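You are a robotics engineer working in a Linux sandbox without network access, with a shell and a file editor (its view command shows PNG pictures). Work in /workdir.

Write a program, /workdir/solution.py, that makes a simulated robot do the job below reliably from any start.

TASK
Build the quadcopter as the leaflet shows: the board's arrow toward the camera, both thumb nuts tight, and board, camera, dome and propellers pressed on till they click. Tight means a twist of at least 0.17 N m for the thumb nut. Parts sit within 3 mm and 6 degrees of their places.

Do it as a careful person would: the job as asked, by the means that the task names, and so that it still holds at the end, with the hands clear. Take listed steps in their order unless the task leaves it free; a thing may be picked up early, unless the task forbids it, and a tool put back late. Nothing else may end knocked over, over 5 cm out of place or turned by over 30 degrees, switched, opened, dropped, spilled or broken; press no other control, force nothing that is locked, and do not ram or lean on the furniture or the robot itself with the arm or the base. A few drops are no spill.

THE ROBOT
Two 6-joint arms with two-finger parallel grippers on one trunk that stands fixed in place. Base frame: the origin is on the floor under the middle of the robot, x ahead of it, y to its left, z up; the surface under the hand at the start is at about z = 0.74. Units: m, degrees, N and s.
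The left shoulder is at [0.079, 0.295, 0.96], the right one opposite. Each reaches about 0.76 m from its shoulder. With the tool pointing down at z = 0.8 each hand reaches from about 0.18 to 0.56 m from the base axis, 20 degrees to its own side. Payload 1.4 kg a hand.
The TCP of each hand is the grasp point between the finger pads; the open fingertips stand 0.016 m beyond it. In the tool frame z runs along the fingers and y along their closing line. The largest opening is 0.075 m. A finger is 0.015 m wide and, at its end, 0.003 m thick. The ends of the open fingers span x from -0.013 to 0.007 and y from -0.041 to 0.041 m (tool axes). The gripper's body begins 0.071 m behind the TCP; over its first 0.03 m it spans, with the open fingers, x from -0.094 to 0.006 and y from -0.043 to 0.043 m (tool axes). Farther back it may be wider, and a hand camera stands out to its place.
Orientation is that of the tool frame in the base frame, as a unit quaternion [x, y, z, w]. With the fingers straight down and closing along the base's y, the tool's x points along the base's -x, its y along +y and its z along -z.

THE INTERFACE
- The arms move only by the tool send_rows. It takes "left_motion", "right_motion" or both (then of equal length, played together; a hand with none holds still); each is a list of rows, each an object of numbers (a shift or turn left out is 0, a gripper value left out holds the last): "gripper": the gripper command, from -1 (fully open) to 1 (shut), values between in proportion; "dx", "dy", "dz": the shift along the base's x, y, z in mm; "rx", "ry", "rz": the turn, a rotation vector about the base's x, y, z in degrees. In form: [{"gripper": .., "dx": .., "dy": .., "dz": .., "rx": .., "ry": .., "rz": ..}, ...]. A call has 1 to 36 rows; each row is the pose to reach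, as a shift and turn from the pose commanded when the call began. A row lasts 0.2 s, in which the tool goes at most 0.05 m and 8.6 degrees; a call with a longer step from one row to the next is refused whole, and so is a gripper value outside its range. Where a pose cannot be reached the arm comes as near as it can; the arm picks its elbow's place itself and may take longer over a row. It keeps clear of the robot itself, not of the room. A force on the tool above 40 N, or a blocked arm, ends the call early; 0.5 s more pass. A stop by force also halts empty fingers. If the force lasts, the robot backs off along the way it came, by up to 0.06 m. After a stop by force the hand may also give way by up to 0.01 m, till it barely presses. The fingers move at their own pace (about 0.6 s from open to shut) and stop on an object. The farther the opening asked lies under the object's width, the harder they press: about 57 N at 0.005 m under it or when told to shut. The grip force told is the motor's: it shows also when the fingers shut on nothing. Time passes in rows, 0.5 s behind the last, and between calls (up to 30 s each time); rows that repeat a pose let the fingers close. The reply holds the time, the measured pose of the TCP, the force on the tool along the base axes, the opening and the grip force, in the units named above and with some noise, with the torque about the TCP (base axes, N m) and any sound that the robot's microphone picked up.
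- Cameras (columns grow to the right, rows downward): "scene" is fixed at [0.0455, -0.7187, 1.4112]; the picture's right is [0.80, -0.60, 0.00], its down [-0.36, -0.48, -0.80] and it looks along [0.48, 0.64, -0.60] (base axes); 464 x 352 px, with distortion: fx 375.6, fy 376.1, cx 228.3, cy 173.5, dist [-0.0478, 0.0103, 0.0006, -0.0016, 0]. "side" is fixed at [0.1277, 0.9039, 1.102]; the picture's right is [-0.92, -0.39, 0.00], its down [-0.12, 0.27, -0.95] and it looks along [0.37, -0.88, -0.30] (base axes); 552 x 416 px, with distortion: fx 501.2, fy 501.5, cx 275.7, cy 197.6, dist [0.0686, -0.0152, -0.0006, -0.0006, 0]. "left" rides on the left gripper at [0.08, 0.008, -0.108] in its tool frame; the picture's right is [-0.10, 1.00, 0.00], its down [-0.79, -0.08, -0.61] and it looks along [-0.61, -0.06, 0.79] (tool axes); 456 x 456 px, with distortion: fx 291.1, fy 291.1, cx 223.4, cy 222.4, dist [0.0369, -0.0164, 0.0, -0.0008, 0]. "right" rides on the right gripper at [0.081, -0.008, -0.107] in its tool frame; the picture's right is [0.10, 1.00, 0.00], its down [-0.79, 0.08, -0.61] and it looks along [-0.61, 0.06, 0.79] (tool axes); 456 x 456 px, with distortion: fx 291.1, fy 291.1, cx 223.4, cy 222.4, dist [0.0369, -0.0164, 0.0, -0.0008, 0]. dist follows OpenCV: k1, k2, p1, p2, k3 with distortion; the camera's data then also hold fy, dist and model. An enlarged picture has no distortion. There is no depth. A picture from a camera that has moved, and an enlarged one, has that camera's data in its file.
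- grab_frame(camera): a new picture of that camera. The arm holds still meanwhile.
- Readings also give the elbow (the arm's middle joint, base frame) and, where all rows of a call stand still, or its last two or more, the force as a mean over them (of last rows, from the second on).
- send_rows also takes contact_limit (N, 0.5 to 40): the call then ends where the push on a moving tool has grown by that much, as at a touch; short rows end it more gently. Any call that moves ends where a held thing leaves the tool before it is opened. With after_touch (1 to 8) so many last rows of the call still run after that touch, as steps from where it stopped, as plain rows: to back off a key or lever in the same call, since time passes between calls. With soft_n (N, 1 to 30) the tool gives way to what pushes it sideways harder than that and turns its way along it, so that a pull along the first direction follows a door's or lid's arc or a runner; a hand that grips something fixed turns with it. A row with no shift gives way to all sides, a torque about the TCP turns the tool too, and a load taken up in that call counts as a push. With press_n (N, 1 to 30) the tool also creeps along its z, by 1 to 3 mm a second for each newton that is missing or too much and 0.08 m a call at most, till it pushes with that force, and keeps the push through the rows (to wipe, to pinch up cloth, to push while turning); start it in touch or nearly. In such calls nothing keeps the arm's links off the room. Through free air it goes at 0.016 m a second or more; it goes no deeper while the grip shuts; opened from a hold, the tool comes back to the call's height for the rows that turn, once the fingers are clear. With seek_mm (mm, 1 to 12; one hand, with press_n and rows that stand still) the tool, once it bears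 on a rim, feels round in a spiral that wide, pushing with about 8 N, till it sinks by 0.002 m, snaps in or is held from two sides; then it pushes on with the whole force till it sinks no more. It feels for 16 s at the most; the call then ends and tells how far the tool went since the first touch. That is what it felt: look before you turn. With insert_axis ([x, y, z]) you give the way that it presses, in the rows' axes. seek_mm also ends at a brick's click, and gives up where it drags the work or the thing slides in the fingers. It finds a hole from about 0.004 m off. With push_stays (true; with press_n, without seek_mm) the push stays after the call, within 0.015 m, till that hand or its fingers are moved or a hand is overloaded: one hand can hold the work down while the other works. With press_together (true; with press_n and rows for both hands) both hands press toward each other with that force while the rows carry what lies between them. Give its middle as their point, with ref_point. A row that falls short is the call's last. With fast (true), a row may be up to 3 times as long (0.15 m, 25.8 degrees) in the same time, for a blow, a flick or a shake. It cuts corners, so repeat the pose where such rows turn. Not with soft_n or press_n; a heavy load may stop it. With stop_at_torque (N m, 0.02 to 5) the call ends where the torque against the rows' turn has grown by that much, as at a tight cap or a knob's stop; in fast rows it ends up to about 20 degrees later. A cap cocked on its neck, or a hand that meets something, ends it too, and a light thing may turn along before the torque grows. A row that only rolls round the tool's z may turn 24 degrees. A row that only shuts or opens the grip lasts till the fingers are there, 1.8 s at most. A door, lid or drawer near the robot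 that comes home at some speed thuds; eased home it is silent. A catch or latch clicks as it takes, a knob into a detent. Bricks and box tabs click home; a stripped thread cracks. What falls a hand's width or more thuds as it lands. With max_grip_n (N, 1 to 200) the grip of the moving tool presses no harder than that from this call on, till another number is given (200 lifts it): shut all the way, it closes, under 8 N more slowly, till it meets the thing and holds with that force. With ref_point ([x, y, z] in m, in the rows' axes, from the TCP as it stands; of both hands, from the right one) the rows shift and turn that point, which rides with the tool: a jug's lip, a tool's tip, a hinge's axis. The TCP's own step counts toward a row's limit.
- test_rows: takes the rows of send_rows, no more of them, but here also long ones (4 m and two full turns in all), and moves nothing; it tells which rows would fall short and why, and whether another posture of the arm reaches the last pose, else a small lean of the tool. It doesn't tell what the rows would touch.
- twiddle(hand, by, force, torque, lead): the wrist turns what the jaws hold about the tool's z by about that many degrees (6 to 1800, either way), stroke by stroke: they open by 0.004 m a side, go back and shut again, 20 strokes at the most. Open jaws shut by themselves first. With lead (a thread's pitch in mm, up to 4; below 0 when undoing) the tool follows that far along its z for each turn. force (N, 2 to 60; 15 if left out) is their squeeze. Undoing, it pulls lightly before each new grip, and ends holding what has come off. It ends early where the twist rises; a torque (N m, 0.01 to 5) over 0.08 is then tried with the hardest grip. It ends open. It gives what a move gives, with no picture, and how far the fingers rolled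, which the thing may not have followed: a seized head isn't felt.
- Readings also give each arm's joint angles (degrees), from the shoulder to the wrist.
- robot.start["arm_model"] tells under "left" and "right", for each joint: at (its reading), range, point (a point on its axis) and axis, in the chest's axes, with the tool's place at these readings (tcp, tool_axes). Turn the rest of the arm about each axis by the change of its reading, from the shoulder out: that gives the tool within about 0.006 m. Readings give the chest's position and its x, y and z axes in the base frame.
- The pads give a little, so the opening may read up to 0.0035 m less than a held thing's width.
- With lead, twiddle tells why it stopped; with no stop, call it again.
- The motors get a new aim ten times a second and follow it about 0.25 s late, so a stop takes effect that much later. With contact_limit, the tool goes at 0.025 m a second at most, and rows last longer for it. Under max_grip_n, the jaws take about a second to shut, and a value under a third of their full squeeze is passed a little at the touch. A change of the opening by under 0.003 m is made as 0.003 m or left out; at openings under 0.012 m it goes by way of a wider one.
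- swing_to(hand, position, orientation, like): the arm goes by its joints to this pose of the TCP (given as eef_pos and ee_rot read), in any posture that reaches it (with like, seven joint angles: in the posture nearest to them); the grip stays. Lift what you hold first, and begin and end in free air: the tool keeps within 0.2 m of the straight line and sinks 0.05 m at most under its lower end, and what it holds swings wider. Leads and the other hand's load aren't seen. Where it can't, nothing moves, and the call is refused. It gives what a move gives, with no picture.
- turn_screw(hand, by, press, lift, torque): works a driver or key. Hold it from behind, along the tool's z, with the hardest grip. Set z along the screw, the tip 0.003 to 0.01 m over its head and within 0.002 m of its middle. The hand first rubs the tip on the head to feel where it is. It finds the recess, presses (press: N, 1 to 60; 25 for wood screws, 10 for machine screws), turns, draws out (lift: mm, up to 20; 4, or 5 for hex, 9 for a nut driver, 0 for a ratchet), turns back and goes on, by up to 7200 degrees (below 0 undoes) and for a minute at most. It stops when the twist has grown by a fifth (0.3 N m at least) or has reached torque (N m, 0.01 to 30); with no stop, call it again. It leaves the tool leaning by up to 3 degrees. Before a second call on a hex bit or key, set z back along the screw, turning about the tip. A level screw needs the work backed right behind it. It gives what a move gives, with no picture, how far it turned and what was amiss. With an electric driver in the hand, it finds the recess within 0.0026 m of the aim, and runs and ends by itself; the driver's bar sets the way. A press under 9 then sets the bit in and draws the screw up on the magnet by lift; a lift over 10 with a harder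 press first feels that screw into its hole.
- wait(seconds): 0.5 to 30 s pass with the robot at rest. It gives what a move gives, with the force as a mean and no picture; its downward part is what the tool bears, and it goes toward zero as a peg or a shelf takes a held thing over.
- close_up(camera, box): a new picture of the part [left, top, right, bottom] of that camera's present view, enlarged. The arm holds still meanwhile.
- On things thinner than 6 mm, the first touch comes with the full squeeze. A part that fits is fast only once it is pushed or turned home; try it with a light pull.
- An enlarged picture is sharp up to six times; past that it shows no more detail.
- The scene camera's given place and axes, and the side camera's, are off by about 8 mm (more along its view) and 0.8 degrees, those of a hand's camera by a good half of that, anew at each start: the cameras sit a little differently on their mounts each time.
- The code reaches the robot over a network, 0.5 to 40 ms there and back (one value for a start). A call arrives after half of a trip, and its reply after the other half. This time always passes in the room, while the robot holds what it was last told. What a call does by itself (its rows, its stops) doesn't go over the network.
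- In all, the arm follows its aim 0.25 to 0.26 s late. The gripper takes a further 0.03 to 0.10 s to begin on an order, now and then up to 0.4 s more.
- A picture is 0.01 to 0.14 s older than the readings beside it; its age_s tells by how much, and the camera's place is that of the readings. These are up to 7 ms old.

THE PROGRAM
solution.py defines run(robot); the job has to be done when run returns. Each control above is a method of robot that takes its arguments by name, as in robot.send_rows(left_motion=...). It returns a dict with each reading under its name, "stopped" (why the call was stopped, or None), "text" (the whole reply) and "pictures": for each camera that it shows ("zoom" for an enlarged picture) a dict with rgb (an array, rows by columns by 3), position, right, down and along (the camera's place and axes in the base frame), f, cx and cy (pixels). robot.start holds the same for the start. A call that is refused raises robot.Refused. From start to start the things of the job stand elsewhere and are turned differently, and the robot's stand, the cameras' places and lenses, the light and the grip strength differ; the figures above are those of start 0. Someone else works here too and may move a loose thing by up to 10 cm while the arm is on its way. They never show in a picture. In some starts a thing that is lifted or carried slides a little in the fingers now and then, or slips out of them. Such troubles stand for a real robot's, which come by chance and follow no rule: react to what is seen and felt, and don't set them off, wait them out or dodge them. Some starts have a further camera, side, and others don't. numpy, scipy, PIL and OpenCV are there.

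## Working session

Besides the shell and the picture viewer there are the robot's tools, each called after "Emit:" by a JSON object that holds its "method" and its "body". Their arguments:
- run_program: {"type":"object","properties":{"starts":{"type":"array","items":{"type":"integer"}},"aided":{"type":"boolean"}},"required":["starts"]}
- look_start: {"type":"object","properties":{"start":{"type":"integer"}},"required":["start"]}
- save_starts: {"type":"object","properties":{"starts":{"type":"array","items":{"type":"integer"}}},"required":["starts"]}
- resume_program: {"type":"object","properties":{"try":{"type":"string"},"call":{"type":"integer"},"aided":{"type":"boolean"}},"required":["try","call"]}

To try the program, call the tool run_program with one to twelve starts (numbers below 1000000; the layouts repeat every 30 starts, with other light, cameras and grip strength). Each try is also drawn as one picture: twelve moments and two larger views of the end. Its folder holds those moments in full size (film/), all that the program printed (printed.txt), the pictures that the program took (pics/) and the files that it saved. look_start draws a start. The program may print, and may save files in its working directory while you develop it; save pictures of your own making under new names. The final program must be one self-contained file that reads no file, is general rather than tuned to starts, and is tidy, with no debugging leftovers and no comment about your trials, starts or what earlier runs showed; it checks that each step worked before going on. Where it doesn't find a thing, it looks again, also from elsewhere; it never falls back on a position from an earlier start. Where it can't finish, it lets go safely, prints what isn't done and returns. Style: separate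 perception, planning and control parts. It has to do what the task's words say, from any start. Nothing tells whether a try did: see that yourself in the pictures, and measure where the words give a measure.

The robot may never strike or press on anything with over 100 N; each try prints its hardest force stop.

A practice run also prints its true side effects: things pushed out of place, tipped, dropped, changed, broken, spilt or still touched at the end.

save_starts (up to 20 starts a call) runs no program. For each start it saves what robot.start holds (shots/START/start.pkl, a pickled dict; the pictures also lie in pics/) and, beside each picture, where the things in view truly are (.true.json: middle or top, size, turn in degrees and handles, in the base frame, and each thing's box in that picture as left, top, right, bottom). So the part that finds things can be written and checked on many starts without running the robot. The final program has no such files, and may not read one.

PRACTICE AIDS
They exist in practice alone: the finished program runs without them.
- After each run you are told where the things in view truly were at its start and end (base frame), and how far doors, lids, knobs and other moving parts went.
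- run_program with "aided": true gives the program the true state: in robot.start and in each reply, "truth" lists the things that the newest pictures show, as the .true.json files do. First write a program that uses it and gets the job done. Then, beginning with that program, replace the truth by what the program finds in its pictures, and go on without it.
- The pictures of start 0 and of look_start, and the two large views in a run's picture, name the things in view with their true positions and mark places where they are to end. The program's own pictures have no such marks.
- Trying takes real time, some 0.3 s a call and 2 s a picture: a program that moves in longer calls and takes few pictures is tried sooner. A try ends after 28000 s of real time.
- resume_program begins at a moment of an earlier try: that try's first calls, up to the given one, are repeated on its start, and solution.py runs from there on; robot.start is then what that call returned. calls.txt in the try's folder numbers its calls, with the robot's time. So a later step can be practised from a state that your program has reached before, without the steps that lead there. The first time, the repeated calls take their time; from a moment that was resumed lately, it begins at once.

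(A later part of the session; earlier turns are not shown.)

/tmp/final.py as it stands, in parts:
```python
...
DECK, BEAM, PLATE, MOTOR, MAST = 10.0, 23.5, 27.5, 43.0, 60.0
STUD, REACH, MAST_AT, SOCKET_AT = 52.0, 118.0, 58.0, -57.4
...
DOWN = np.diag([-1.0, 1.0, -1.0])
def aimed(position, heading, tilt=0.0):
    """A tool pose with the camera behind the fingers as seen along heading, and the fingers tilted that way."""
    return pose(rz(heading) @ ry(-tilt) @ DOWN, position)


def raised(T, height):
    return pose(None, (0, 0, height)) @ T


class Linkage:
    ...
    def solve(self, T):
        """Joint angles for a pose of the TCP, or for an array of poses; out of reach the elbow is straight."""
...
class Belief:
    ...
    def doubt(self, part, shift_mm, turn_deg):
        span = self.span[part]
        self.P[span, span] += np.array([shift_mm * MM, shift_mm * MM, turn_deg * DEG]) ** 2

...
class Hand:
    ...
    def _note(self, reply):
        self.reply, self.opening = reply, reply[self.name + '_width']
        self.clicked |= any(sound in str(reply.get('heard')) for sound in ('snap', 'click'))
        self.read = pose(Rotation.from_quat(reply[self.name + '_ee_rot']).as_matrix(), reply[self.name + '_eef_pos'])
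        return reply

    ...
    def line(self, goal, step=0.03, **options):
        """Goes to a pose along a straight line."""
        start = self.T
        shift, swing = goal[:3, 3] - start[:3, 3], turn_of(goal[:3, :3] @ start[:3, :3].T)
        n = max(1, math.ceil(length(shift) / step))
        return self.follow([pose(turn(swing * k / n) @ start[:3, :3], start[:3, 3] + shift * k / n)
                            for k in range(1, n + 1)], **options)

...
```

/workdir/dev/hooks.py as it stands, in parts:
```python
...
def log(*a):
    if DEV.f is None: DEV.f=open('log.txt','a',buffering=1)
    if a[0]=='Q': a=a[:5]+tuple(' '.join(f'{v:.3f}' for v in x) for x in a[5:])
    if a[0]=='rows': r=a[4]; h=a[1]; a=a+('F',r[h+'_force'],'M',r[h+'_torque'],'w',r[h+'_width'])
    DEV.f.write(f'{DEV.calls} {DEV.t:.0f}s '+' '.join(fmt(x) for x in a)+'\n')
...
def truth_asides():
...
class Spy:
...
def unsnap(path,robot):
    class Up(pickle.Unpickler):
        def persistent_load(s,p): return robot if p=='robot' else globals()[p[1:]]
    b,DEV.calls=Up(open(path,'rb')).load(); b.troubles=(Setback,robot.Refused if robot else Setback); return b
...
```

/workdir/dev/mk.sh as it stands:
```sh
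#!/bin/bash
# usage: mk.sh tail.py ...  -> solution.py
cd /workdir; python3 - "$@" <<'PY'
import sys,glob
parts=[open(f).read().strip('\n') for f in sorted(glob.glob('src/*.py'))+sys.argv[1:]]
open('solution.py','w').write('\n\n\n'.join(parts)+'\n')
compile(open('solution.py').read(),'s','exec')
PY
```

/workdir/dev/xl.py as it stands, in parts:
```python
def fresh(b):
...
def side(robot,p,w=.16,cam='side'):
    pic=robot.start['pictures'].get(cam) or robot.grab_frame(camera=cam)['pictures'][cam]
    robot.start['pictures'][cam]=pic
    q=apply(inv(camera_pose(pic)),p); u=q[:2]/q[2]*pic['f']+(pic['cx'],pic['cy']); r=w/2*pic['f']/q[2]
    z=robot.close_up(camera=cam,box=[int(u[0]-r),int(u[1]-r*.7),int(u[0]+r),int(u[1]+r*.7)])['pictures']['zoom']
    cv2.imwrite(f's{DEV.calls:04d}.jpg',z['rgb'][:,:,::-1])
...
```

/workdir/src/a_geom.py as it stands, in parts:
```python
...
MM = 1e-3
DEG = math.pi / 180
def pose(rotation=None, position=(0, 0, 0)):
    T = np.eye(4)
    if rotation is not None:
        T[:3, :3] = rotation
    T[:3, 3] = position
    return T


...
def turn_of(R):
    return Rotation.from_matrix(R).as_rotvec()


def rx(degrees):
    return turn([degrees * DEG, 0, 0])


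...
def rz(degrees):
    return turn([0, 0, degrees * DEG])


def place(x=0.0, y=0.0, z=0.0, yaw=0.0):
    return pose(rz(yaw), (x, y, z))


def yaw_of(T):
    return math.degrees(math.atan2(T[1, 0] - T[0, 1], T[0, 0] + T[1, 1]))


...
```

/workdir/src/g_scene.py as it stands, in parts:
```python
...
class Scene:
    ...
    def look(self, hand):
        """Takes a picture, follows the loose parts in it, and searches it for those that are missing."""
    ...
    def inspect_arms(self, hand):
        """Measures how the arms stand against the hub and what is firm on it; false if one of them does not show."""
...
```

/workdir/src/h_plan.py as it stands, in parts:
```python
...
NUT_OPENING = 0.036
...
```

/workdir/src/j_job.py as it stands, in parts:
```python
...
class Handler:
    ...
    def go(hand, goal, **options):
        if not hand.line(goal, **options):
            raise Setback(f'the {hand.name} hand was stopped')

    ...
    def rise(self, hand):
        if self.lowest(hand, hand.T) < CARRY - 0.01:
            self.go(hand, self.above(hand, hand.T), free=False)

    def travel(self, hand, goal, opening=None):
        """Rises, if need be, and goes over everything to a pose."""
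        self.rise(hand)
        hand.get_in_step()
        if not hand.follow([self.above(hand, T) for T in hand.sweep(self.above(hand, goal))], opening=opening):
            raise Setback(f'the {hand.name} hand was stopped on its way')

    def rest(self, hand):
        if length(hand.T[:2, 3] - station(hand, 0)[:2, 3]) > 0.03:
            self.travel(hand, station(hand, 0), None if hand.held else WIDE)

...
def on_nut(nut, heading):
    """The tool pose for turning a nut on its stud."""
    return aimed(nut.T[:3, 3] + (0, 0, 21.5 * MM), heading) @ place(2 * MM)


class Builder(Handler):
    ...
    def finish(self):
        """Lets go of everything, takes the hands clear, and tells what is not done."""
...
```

Emit:
{"method": "resume_program", "body": {"try": "053_start234", "call": 809, "aided": true}}

```text
start 234: the program ran to its end; ended at 990 s after 141 calls; force stops 0; side effects: none; picture: runs/056_start234/film.png
truly, at the start (base frame, m): quadcopter hub middle [0.456, 0.058, 0.773], turned -89.0 degrees; motor arm middle [0.253, -0.18, 0.765], turned -85.0 degrees; rotor guard middle [0.578, -0.185, 0.754], turned -94.0 degrees; motor arm middle [0.262, 0.27, 0.765], turned 109.0 degrees; rotor guard middle [0.551, 0.263, 0.754], turned 87.0 degrees; motor arm middle [0.374, 0.315, 0.765], turned 167.0 degrees; rotor guard middle [0.551, 0.386, 0.754], turned 97.0 degrees; motor arm middle [0.427, -0.23, 0.765], turned -93.0 degrees; rotor guard middle [0.73, -0.318, 0.754], turned 151.0 degrees; top plate middle [0.44, -0.1, 0.748], turned 0.0 degrees; flight battery middle [0.596, 0.152, 0.755], turned -119.0 degrees; kit propeller middle [0.334, -0.272, 0.748], turned -11.0 degrees; kit propeller middle [0.273, 0.106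, 0.748], turned -29.0 degrees; kit propeller middle [0.31, 0.403, 0.748], turned -18.0 degrees; kit propeller middle [0.422, -0.366, 0.748], turned 0.0 degrees; control board middle [0.276, 0.008, 0.745], turned -15.0 degrees
truly, at the end (base frame, m): quadcopter hub middle [0.356, 0.04, 0.773], turned -95.0 degrees; motor arm middle [0.291, -0.014, 0.766], turned -139.0 degrees; rotor guard middle [0.578, -0.185, 0.754], turned -94.0 degrees; motor arm middle [0.302, 0.106, 0.766], turned 128.0 degrees; rotor guard middle [0.551, 0.263, 0.754], turned 87.0 degrees; motor arm middle [0.42, 0.096, 0.766], turned 42.0 degrees; rotor guard middle [0.551, 0.386, 0.754], turned 97.0 degrees; motor arm middle [0.411, -0.025, 0.766], turned -49.0 degrees; rotor guard middle [0.667, -0.326, 0.754], turned 137.0 degrees; top plate middle [0.357, 0.04, 0.772], turned -96.0 degrees; flight battery middle [0.596, 0.152, 0.755], turned -119.0 degrees; kit propeller middle [0.334, -0.272, 0.748], turned -11.0 degrees; kit propeller middle [0.376, 0.237, 0.748], turned 1.0 degrees; kit propeller middle [0.31, 0.403, 0.748], turned -18.0 degrees; kit propeller middle [0.422, -0.366, 0.748], turned 0.0 degrees; thumb nut middle [0.361, 0.092, 0.778], turned -120.0 degrees
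Not done: the yellow guard.
Not done: the yellow guard.
Not done: the yellow guard.
Not done: the yellow guard.
Not done: the blue prop.
Not done: the orange prop.
Not done: the blue prop.
Not done: the orange prop.
Not done: the teal battery.
Not done: the white dome.
Not straight: the motor of a white arm stands 3.6 mm aside.
```

```bash
cd /workdir && grep -E "ARMS|PULL|SETBACK" runs/056_start234/log.txt | cut -c1-220
```

```text
819 878s ARMS True right -95.74 [ 2.39  2.02 -1.33  1.3 ] TRUTH@819 hub -96.0 a+1.1(+2) | a+1.1(+2) | a-0.3(-1) | a+1.1(+2)
837 894s PULL 2 -0.10 -1.27 -1.25
839 895s PULL 4 0.72 -2.14 1.28
841 897s PULL 6 0.92 -1.20 1.38
856 908s ARMS True right -95.58 [ 2.82  2.62 -1.11  1.73] TRUTH@856 hub -96.0 a+1.8(+3) | a+2.5(+3) | a+0.4(-1) | a+1.8(+2)
874 924s PULL 2 0.91 -0.24 -0.04
876 926s PULL 4 1.33 -3.92 2.44
878 927s PULL 6 2.01 -2.26 -1.05
880 929s PULL 8 2.10 -3.57 1.90
882 930s PULL 10 2.21 -3.94 3.41
884 932s PULL 12 2.62 -2.96 3.82
886 934s PULL 14 3.75 -2.35 2.24
901 945s ARMS True right -95.70 [ 2.46  2.99 -0.94  1.87] TRUTH@901 hub -96.0 a+1.1(+2) | a+2.5(+3) | a+1.1(-1) | a+1.8(+2)
919 960s PULL 2 0.80 -1.43 -0.10
921 962s PULL 6 2.60 -4.63 1.61
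923 963s PULL 10 3.00 -4.65 1.59
925 965s PULL 14 3.66 -4.53 2.38
927 967s PULL 18 4.80 -4.65 6.00
929 969s PULL 22 4.97 -4.55 4.10
931 971s PULL 26 6.14 -4.35 4.87
933 973s PULL 30 6.33 -5.29 5.81
948 984s ARMS True right -95.54 [ 1.48  3.56 -1.09  1.96] TRUTH@948 hub -95.0 a+0.4(+1) | a+1.8(+2) | a-1.1(-2) | a-0.4(+1)
```

```bash
cd /workdir
sed -n 1,125p src/e_kin.py; sed -n '/^def aimed/,/^$/p' src/*.py; grep -n "^DOWN" src/*.py
```

```text
# ======================================================================================
# Perception: where the arms truly are
# ======================================================================================

HANDS = ('left', 'right')
TABLE = 0.74
DOWN = np.diag([-1.0, 1.0, -1.0])


def aimed(position, heading, tilt=0.0):
    """A tool pose with the camera behind the fingers as seen along heading, and the fingers tilted that way."""
    return pose(rz(heading) @ ry(-tilt) @ DOWN, position)


def raised(T, height):
    return pose(None, (0, 0, height)) @ T


class Linkage:
    """One arm as yaw, shoulder, elbow, wrist pitch, wrist lean and roll, all in degrees."""

    def __init__(self, model, chest):
        points, tcp = np.array(model['point']) + chest, np.array(model['tcp']) + chest
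        axes, at = np.array(model['tool_axes']), model['at']
        self.foot = np.r_[points[0, :2], points[1, 2]]
        self.inset = length(points[1, :2] - points[0, :2])
        self.upper, self.fore = length(points[3] - points[1]), length(points[4] - points[3])
        self.crook = at[1] + at[3] - math.degrees(math.acos((points[4, 2] - points[3, 2]) / self.fore))
        self.neck = length(np.cross(points[5] - points[4], model['axis'][5]))
        wrist = points[5] + np.dot(points[4] - points[5], model['axis'][5]) * np.array(model['axis'][5])
        self.wrist = axes @ (wrist - tcp) * (1, 0, 1)

    def frames(self, q):
        """The pose of the TCP, and a point and the axis of each joint."""
        R = rz(q[0])
        p = self.foot + R[:, 0] * self.inset
        joints = [(self.foot, R[:, 2])]
        for angle, link in ((q[1], self.upper), (q[1] + q[2] - self.crook, self.fore), (q[1] + q[2] + q[3], self.neck)):
            joints.append((p, R[:, 1]))
            p = p + (R @ ry(angle))[:, 2] * link
        R = R @ ry(q[1] + q[2] + q[3])
        joints.append((p, R[:, 0]))
        R = R @ rx(q[4])
        joints.append((p, R[:, 2]))
        R = R @ rz(q[5])
        return pose(R, p - R @ self.wrist), np.array(joints)

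    def solve(self, T):
        """Joint angles for a pose of the TCP, or for an array of poses; out of reach the elbow is straight."""
        R = T[..., :3, :3]
        wrist = T[..., :3, 3] + R @ self.wrist - self.foot
        yaw = np.arctan2(wrist[..., 1], wrist[..., 0])
        c, s = np.cos(yaw)[..., None], np.sin(yaw)[..., None]
        ahead, across = c * R[..., 0, :] + s * R[..., 1, :], c * R[..., 1, :] - s * R[..., 0, :]
        pitch = np.arctan2(ahead[..., 2], R[..., 2, 2]) % (2 * math.pi)
        out = np.hypot(wrist[..., 0], wrist[..., 1]) - self.inset - self.neck * np.sin(pitch)
        up = wrist[..., 2] - self.neck * np.cos(pitch)
        cosine = np.clip((out ** 2 + up ** 2 - self.upper ** 2 - self.fore ** 2) / (2 * self.upper * self.fore), -1, 1)
        bend = np.arccos(cosine)
        shoulder = np.arctan2(out, up) - np.arctan2(self.fore * np.sin(bend), self.upper + self.fore * cosine)
        elbow = bend + self.crook * DEG
        lean, roll = -np.arcsin(np.clip(across[..., 2], -1, 1)), np.arctan2(across[..., 0], across[..., 1])
        return np.degrees(np.stack([yaw, shoulder, elbow, pitch - shoulder - elbow, lean, roll], axis=-1))

    def loads(self, q):
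        """Gravity's torque on each joint (N m)."""
        T, joints = self.frames(q)
        masses = [(joints[2, 0], 1.0, 1), (joints[3, 0], 0.8, 2), (joints[4, 0], 0.4, 3),
                  (apply(T, (-0.03, 0, -0.1)), 0.9, 5)]
        torques = np.zeros(6)
        for centre, mass, last in masses:
            levers, axes = centre - joints[:last + 1, 0], joints[:last + 1, 1]
            torques[:last + 1] += 9.81 * mass * (levers[:, 0] * axes[:, 1] - levers[:, 1] * axes[:, 0])
        return torques


class Gauge:
    """Maps between an arm's readings and its true pose, given an estimate of its errors.

    The errors are: its foot's pose, the zeros of five joints, the sag of four, the tool's pose, and the passing play.
    """

    FOOT, ZEROS, SAG, TOOL, PLAY = slice(0, 6), slice(6, 11), slice(11, 15), slice(15, 21), slice(21, 27)
    USUAL = np.r_[np.zeros(11), np.array([0.03, 0.05, 0.37, 1.05]) * DEG, np.zeros(12)]
    DOUBT = np.r_[np.array([12, 12, 7]) * MM, np.array([1, 1, 1, 1, 1, 3, 3, 3, 0.05, 0.07, 0.15, 0.3]) * DEG,
                  np.full(3, 1.5 * MM), np.full(3, 0.5 * DEG), np.full(3, 0.5 * MM), np.full(3, 0.1 * DEG)]

    def __init__(self, linkage):
        self.linkage, self.error = linkage, self.USUAL.copy()

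    def _ends(self):
        foot = pose(None, self.linkage.foot)
        return foot @ twist(self.error[self.FOOT]) @ inv(foot), twist(self.error[self.TOOL] + self.error[self.PLAY])

    def _sag(self, loads):
        return np.r_[0, self.error[self.SAG] * loads[1:5], 0] / DEG

    def _zeros(self):
        return np.r_[0, self.error[self.ZEROS]] / DEG

    def truly(self, q):
        """The true pose at the read joint angles, and its twist (tool frame) for each error."""
        loads, (foot, tool) = self.linkage.loads(q), self._ends()
        T, joints = self.linkage.frames(q + self._zeros() + self._sag(loads))
        turns = np.c_[np.cross(joints[:, 1], T[:3, 3] - joints[:, 0]) @ T[:3, :3], joints[:, 1] @ T[:3, :3]].T
        slopes = np.hstack([adjoint(inv(T) @ pose(None, self.linkage.foot)), turns[:, 1:], turns[:, 1:5] * loads[1:5],
                            np.eye(6), np.eye(6)])
        return foot @ T @ tool, slopes

    def _solve(self, T):
        foot, tool = self._ends()
        return self.linkage.solve(inv(foot) @ T @ inv(tool))

    def joints(self, T):
        """The joint angles to be read when the tool truly is at T."""
        q = self._solve(T) - self._zeros()
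        return q - self._sag(self.linkage.loads(q))

    def margin(self, T):
        """Degrees left to the nearest limit at each pose: a joint's end, a nearly straight elbow, or the trunk."""
        true = self._solve(T)
        q = true - self._zeros()
        return np.min([np.minimum(true[..., 2], q[..., 2]) - self.linkage.crook - 20, 168 - q[..., 2], q[..., 1] + 35,
                       86 - np.abs(q[..., 3]), 75 - np.abs(q[..., 4]), 115 - np.abs(q[..., 5]),
                       33 + q[..., 0] * np.sign(self.linkage.foot[1]) / 2], axis=0)
def aimed(position, heading, tilt=0.0):
    """A tool pose with the camera behind the fingers as seen along heading, and the fingers tilted that way."""
    return pose(rz(heading) @ ry(-tilt) @ DOWN, position)

src/e_kin.py:7:DOWN = np.diag([-1.0, 1.0, -1.0])
```

```bash
cd /workdir && cat > /tmp/x.py <<'E'
def measure(b,hand):
    hub=b.scene.hub
    b.rest(b.other(hand)); b.travel(hand, hub.T @ aimed((0, -0.04, 0.15), 90), 0); b.scene.look(hand); ok=b.scene.inspect_arms(hand)
    log('ARMS',ok,hand.name,yaw_of(hub.T),hub.T[:2,3]/MM,np.array([seat.aside for seat in b.steps[2]]) / MM, truth_asides())
def run(robot):
    b=fresh(unsnap('/workdir/runs/053_start234/snap_809.pkl',Spy(robot)))
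    L,R=b.hands; hub=b.scene.hub; data=[]
    measure(b,R)
    for hand in (L,R):
        other=b.other(hand); b.rest(other)
        local=pose(rz(90 - 10 * hand.side) @ rx(-47 * hand.side) @ DOWN, np.array([-STUD*hand.side,0,PLATE+21])*MM) @ place(z=-16 * MM)
        b.travel(hand, raised(hub.T @ local, 0.03), 0); b.scene.look(hand)
        b.go(hand, raised(hub.T @ local, 0.012)); b.scene.look(hand)
        b.go(hand, raised(hub.T @ local, 0.003), step=0.01)
        nut=next(s.part for s in b.steps[4] if s.local[0,3]*hand.side>0)
        b.travel(other, on_nut(nut,0), NUT_OPENING); b.scene.look(other)
        T=hub.T@local
        for d in (0,4,8,14,20,26,32,40,26,12,0,-5):
            ok=hand.line(raised(T,-d*MM),step=.005,free=False)
            r=hand._note(b.hands[0].robot.wait(seconds=.5))
            qc=hand.linkage.solve(hand.command); data.append((hand.name,d,qc,hand.angles,hand.bias.copy(),r[hand.name+'_force'],r[hand.name+'_torque'],hand.T,T))
            b.scene.belief.doubt(hub,1,1); b.scene.look(other)
            log('DEEP',hand.name,d,ok,(hand.T-T)[:3,3]/MM,turn_of(hand.T[:3,:3]@T[:3,:3].T)/DEG,'F',np.array(r[hand.name+'_force']),'dq',qc-hand.angles,'hub',hub.T[:2,3]/MM,yaw_of(hub.T))
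            if d==26 and hand is L: side(b.hands[0].robot,hub.T[:3,3]+(0,0,.08),.45,'scene')
        b.rise(hand); b.rise(other)
    pickle.dump(data,open('press.pkl','wb'))
    measure(b,R)
    b.finish()
E
bash dev/mk.sh dev/hooks.py dev/xl.py /tmp/x.py
```

```text
(no output)
```

Emit:
{"method": "resume_program", "body": {"try": "053_start234", "call": 809}}

```text
start 234: the program ran to its end; ended at 980 s after 116 calls; force stops 0; side effects: none; picture: runs/057_start234/film.png
truly, at the start (base frame, m): quadcopter hub middle [0.456, 0.058, 0.773], turned -89.0 degrees; motor arm middle [0.253, -0.18, 0.765], turned -85.0 degrees; rotor guard middle [0.578, -0.185, 0.754], turned -94.0 degrees; motor arm middle [0.262, 0.27, 0.765], turned 109.0 degrees; rotor guard middle [0.551, 0.263, 0.754], turned 87.0 degrees; motor arm middle [0.374, 0.315, 0.765], turned 167.0 degrees; rotor guard middle [0.551, 0.386, 0.754], turned 97.0 degrees; motor arm middle [0.427, -0.23, 0.765], turned -93.0 degrees; rotor guard middle [0.73, -0.318, 0.754], turned 151.0 degrees; top plate middle [0.44, -0.1, 0.748], turned 0.0 degrees; flight battery middle [0.596, 0.152, 0.755], turned -119.0 degrees; kit propeller middle [0.334, -0.272, 0.748], turned -11.0 degrees; kit propeller middle [0.273, 0.106, 0.748], turned -29.0 degrees; kit propeller middle [0.31, 0.403, 0.748], turned -18.0 degrees; kit propeller middle [0.422, -0.366, 0.748], turned 0.0 degrees; control board middle [0.276, 0.008, 0.745], turned -15.0 degrees
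truly, at the end (base frame, m): quadcopter hub middle [0.357, 0.041, 0.773], turned -96.0 degrees; motor arm middle [0.292, -0.013, 0.766], turned -139.0 degrees; rotor guard middle [0.578, -0.185, 0.754], turned -94.0 degrees; motor arm middle [0.304, 0.107, 0.766], turned 128.0 degrees; rotor guard middle [0.551, 0.263, 0.754], turned 87.0 degrees; motor arm middle [0.422, 0.095, 0.766], turned 41.0 degrees; rotor guard middle [0.551, 0.386, 0.754], turned 97.0 degrees; motor arm middle [0.411, -0.024, 0.766], turned -49.0 degrees; rotor guard middle [0.667, -0.326, 0.754], turned 137.0 degrees; top plate middle [0.357, 0.041, 0.772], turned -96.0 degrees; flight battery middle [0.596, 0.152, 0.755], turned -119.0 degrees; kit propeller middle [0.334, -0.272, 0.748], turned -11.0 degrees; kit propeller middle [0.376, 0.237, 0.748], turned 1.0 degrees; kit propeller middle [0.31, 0.403, 0.748], turned -18.0 degrees; kit propeller middle [0.422, -0.366, 0.748], turned 0.0 degrees; thumb nut middle [0.362, 0.093, 0.778], turned -121.0 degrees
Not done: the yellow guard.
Not done: the yellow guard.
Not done: the yellow guard.
Not done: the yellow guard.
Not done: the blue prop.
Not done: the orange prop.
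Not done: the blue prop.
Not done: the orange prop.
Not done: the teal battery.
Not done: the white dome.
Not straight: the motor of a white arm stands 2.9 mm aside.
Not straight: the motor of a white arm stands 2.7 mm aside.
```

```bash
cd /workdir && grep -E "ARMS|DEEP|SETBACK" runs/057_start234/log.txt | cut -c1-220; grep -E "stopped=[^N]" runs/057_start234/log.txt | cut -c1-300
```

```text
819 877s ARMS True right -95.75 [351.14  44.76] [ 2.46  1.92 -1.33  1.3 ] 
832 894s DEEP left 0 True [-0.28 -0.74  3.07] [ 0.03  0.44 -0.02] F [ 0.  -0.3  1.5] dq [ 0.24  0.44  0.68 -1.13  0.02  0.26] hub [351.25  44.66] -95.85
835 896s DEEP left 4 True [-0.42 -1.37  2.66] [-0.56  0.72  0.16] F [-0.1 -0.3  3. ] dq [ 0.09  0.76  0.71 -1.56 -0.7   0.31] hub [351.31  44.65] -95.86
838 898s DEEP left 8 True [-0.76 -2.7   2.22] [-1.31  0.86  0.29] F [-0.5  0.3  5.2] dq [-0.02  1.14  0.58 -1.7  -1.52  0.48] hub [351.29  44.63] -95.86
841 901s DEEP left 14 True [-0.9  -6.33  1.2 ] [-2.75  1.14  0.55] F [-2.5  1.   6.4] dq [ 0.04  1.52  0.41 -1.48 -3.01  0.95] hub [351.35  44.71] -95.87
844 904s DEEP left 20 True [-0.51 -7.    0.63] [-3.45  1.73  0.85] F [0.1 0.8 8. ] dq [-0.07  1.87  0.74 -2.47 -3.83  1.08] hub [351.31  44.72] -95.86
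847 907s DEEP left 26 True [-1.41 -8.34  0.02] [-4.27  2.14  1.  ] F [-1.2  2.1  8.8] dq [-0.23  2.45  0.59 -3.02 -4.73  1.2 ] hub [351.27  44.7 ] -95.87
852 910s DEEP left 32 True [-1.59 -9.13 -0.78] [-5.15  2.85  1.53] F [-1.3  1.9 10.1] dq [-0.45  2.88  0.5  -3.52 -5.77  1.62] hub [351.3   44.73] -95.88
855 914s DEEP left 40 True [ -1.4  -12.    -1.88] [-6.29  3.86  1.81] F [ 1.   2.1 13.5] dq [-0.42  3.13  1.   -4.67 -7.14  2.02] hub [351.24  44.69] -95.87
858 917s DEEP left 26 True [ -1.27 -12.24  -0.65] [-6.02  3.22  1.56] F [2.3 1.2 6.6] dq [-0.25  1.44  0.81 -2.25 -6.72  1.97] hub [351.25  44.68] -95.86
862 920s DEEP left 12 True [ -1.39 -10.48   1.28] [-3.91  1.2   0.37] F [ 1.  -1.1  1.6] dq [ 0.31  0.31  0.34 -0.11 -4.16  1.15] hub [351.2   44.76] -95.85
865 922s DEEP left 0 True [ 0.54 -2.1   3.7 ] [-0.75  0.44  0.04] F [ 1.2 -0.3  1.1] dq [ 0.18 -0.32  0.41 -0.57 -0.87  0.28] hub [351.13  44.77] -95.85
868 924s DEEP left -5 True [-0.9  -0.88  5.34] [-0.34  0.49 -0.01] F [ 1.  -0.1 -1.4] dq [ 0.1  -0.54  0.4  -0.18 -0.47  0.11] hub [351.08  44.88] -95.85
881 938s DEEP right 0 True [0.78 1.29 1.32] [ 0.11 -0.2   0.04] F [-1.2 -0.4  2.1] dq [-0.01  0.29  0.34 -0.24 -0.38  0.  ] hub [351.24  44.43] -95.81
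884 940s DEEP right 4 True [1.18 0.78 1.09] [0.69 0.03 0.16] F [-1.7 -0.1  1.9] dq [-0.1   0.58  0.69 -0.87  0.52 -0.1 ] hub [351.17  44.3 ] -95.81
887 942s DEEP right 8 True [3.37 4.11 0.85] [ 1.51 -0.68  0.21] F [-1.3  0.2  3.9] dq [ 0.08  0.92  0.7   0.07  1.11 -0.26] hub [351.18  44.28] -95.80
890 945s DEEP right 14 True [3.86 5.08 0.57] [ 2.27 -0.84  0.4 ] F [-1.1 -0.3  4. ] dq [-0.08  1.58  0.68 -0.15  1.8  -0.54] hub [351.2   44.23] -95.80
893 948s DEEP right 20 True [ 4.48  7.78 -0.31] [ 3.52 -1.03  0.44] F [-0.1  0.3  5.8] dq [-0.    2.06  0.41  0.74  2.8  -1.1 ] hub [351.19  44.16] -95.79
896 951s DEEP right 26 True [ 3.91  9.25 -1.19] [ 4.4  -0.42  0.61] F [-1.5 -1.5  7.1] dq [ 0.01  2.39  0.51  0.47  3.86 -1.35] hub [351.18  44.15] -95.79
899 954s DEEP right 32 True [ 4.59 11.63 -1.81] [5.55 0.1  0.74] F [-2.5 -2.   9.8] dq [ 0.14  2.55  1.06 -0.09  5.11 -1.81] hub [351.2   44.19] -95.78
902 958s DEEP right 40 True [ 5.06 13.29 -3.07] [6.91 0.37 0.88] F [-0.4 -2.5 12.1] dq [ 0.36  3.08  1.02  0.02  6.47 -2.22] hub [351.27  44.17] -95.78
905 961s DEEP right 26 True [ 5.13 13.26 -2.63] [ 5.92 -0.23  0.97] F [1.6 0.5 5.1] dq [ 0.11  1.26  1.19  1.99  5.33 -1.82] hub [351.27  44.11] -95.78
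908 963s DEEP right 12 True [2.85 5.92 0.15] [ 2.76 -0.31  0.4 ] F [1.3 1.2 2. ] dq [-0.03  0.32  0.67  0.87  2.43 -0.85] hub [351.21  44.02] -95.76
911 966s DEEP right 0 True [-0.39  0.5   1.12] [0.35 0.07 0.05] F [ 1.3  0.8 -1.1] dq [-0.   -0.34  0.2   0.31  0.36 -0.33] hub [351.19  44.01] -95.77
914 968s DEEP right -5 True [0.28 0.38 6.46] [0.33 0.32 0.04] F [ 0.1  0.  -1.3] dq [ 0.02 -0.51  0.06 -0.22  0.47 -0.2 ] hub [351.2   43.99] -95.78
923 974s ARMS True right -95.91 [351.3  45.2] [ 2.88  2.72 -1.04  1.24] 
```

```bash
cd /workdir && ls src dev && wc -l src/*.py
```

```text
dev:
allt.pkl
ba.pkl
ba.py
base.py
camsz.py
dev_end.py
ed.py
ex1.py
ex2.py
ex3.py
far.py
final.py
fing.py
fp.json
fr.py
full.sh
hooks.py
kinerr.py
kinerr2.py
lay.py
lay2.py
lg.sh
lib.py
mk.sh
mounts.pkl
nuts.py
ov.py
ov2.py
par.json
pm.py
rect.py
rep.py
res.sh
scene5.py
setp.py
showlog.py
simall.sh
simplan.py
slips.py
snap_s0.pkl
snap_s13.pkl
snap_s15.pkl
snap_s2.pkl
snap_s22.pkl
snap_s26.pkl
snap_s6.pkl
snap_s7.pkl
snap_s9.pkl
sum.sh
swiv.py
t1.py
t2.py
t3.py
t4.py
t5.py
t6.py
t7.py
t8.py
t9.py
taps.py
tile.py
tries.pkl
x1.py
x2.py
x_drop.py
x_survey.py
xl.py

src:
a_geom.py
b_solid.py
c_parts.py
d_fit.py
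e_kin.py
f_belief.py
g_scene.py
h_plan.py
i_hand.py
j_job.py
k_run.py
   110 src/a_geom.py
   172 src/b_solid.py
   122 src/c_parts.py
   181 src/d_fit.py
   125 src/e_kin.py
   139 src/f_belief.py
   402 src/g_scene.py
   599 src/h_plan.py
   161 src/i_hand.py
   600 src/j_job.py
     8 src/k_run.py
  2619 total
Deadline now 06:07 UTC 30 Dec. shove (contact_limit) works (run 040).
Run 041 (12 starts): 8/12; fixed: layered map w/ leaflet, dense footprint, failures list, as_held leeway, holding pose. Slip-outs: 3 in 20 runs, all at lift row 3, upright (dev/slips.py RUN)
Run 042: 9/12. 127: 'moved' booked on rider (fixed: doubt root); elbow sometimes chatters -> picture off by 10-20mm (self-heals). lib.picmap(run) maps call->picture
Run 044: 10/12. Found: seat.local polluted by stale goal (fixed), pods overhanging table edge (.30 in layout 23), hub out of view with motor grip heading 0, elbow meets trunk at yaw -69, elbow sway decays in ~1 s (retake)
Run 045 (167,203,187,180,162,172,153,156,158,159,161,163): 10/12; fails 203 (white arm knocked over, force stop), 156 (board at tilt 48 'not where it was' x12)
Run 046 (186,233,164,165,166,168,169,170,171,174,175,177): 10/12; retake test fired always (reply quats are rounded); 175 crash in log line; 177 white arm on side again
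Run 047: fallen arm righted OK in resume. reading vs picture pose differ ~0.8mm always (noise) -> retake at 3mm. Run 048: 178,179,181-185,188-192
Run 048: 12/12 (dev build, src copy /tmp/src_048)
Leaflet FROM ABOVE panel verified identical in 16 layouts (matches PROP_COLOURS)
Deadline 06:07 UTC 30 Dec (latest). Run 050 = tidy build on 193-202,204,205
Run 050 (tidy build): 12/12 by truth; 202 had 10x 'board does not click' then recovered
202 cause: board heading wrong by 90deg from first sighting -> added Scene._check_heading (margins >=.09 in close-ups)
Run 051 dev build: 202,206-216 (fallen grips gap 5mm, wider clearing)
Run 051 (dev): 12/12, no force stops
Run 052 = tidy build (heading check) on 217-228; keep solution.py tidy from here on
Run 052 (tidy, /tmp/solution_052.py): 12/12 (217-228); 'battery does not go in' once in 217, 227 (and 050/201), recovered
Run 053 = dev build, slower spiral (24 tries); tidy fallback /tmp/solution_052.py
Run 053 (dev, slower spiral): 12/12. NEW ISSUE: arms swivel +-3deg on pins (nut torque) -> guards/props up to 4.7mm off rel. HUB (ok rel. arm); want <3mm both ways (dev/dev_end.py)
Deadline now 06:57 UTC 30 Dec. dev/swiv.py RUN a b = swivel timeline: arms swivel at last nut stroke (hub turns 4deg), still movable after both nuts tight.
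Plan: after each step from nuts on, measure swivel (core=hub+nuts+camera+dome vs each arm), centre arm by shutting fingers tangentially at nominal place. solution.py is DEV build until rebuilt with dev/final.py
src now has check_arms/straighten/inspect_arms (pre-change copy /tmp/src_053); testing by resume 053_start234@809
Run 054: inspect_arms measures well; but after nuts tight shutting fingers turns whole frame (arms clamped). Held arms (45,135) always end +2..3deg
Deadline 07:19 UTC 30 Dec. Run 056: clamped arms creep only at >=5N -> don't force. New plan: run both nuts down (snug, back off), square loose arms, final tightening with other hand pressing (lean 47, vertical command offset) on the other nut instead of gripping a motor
```

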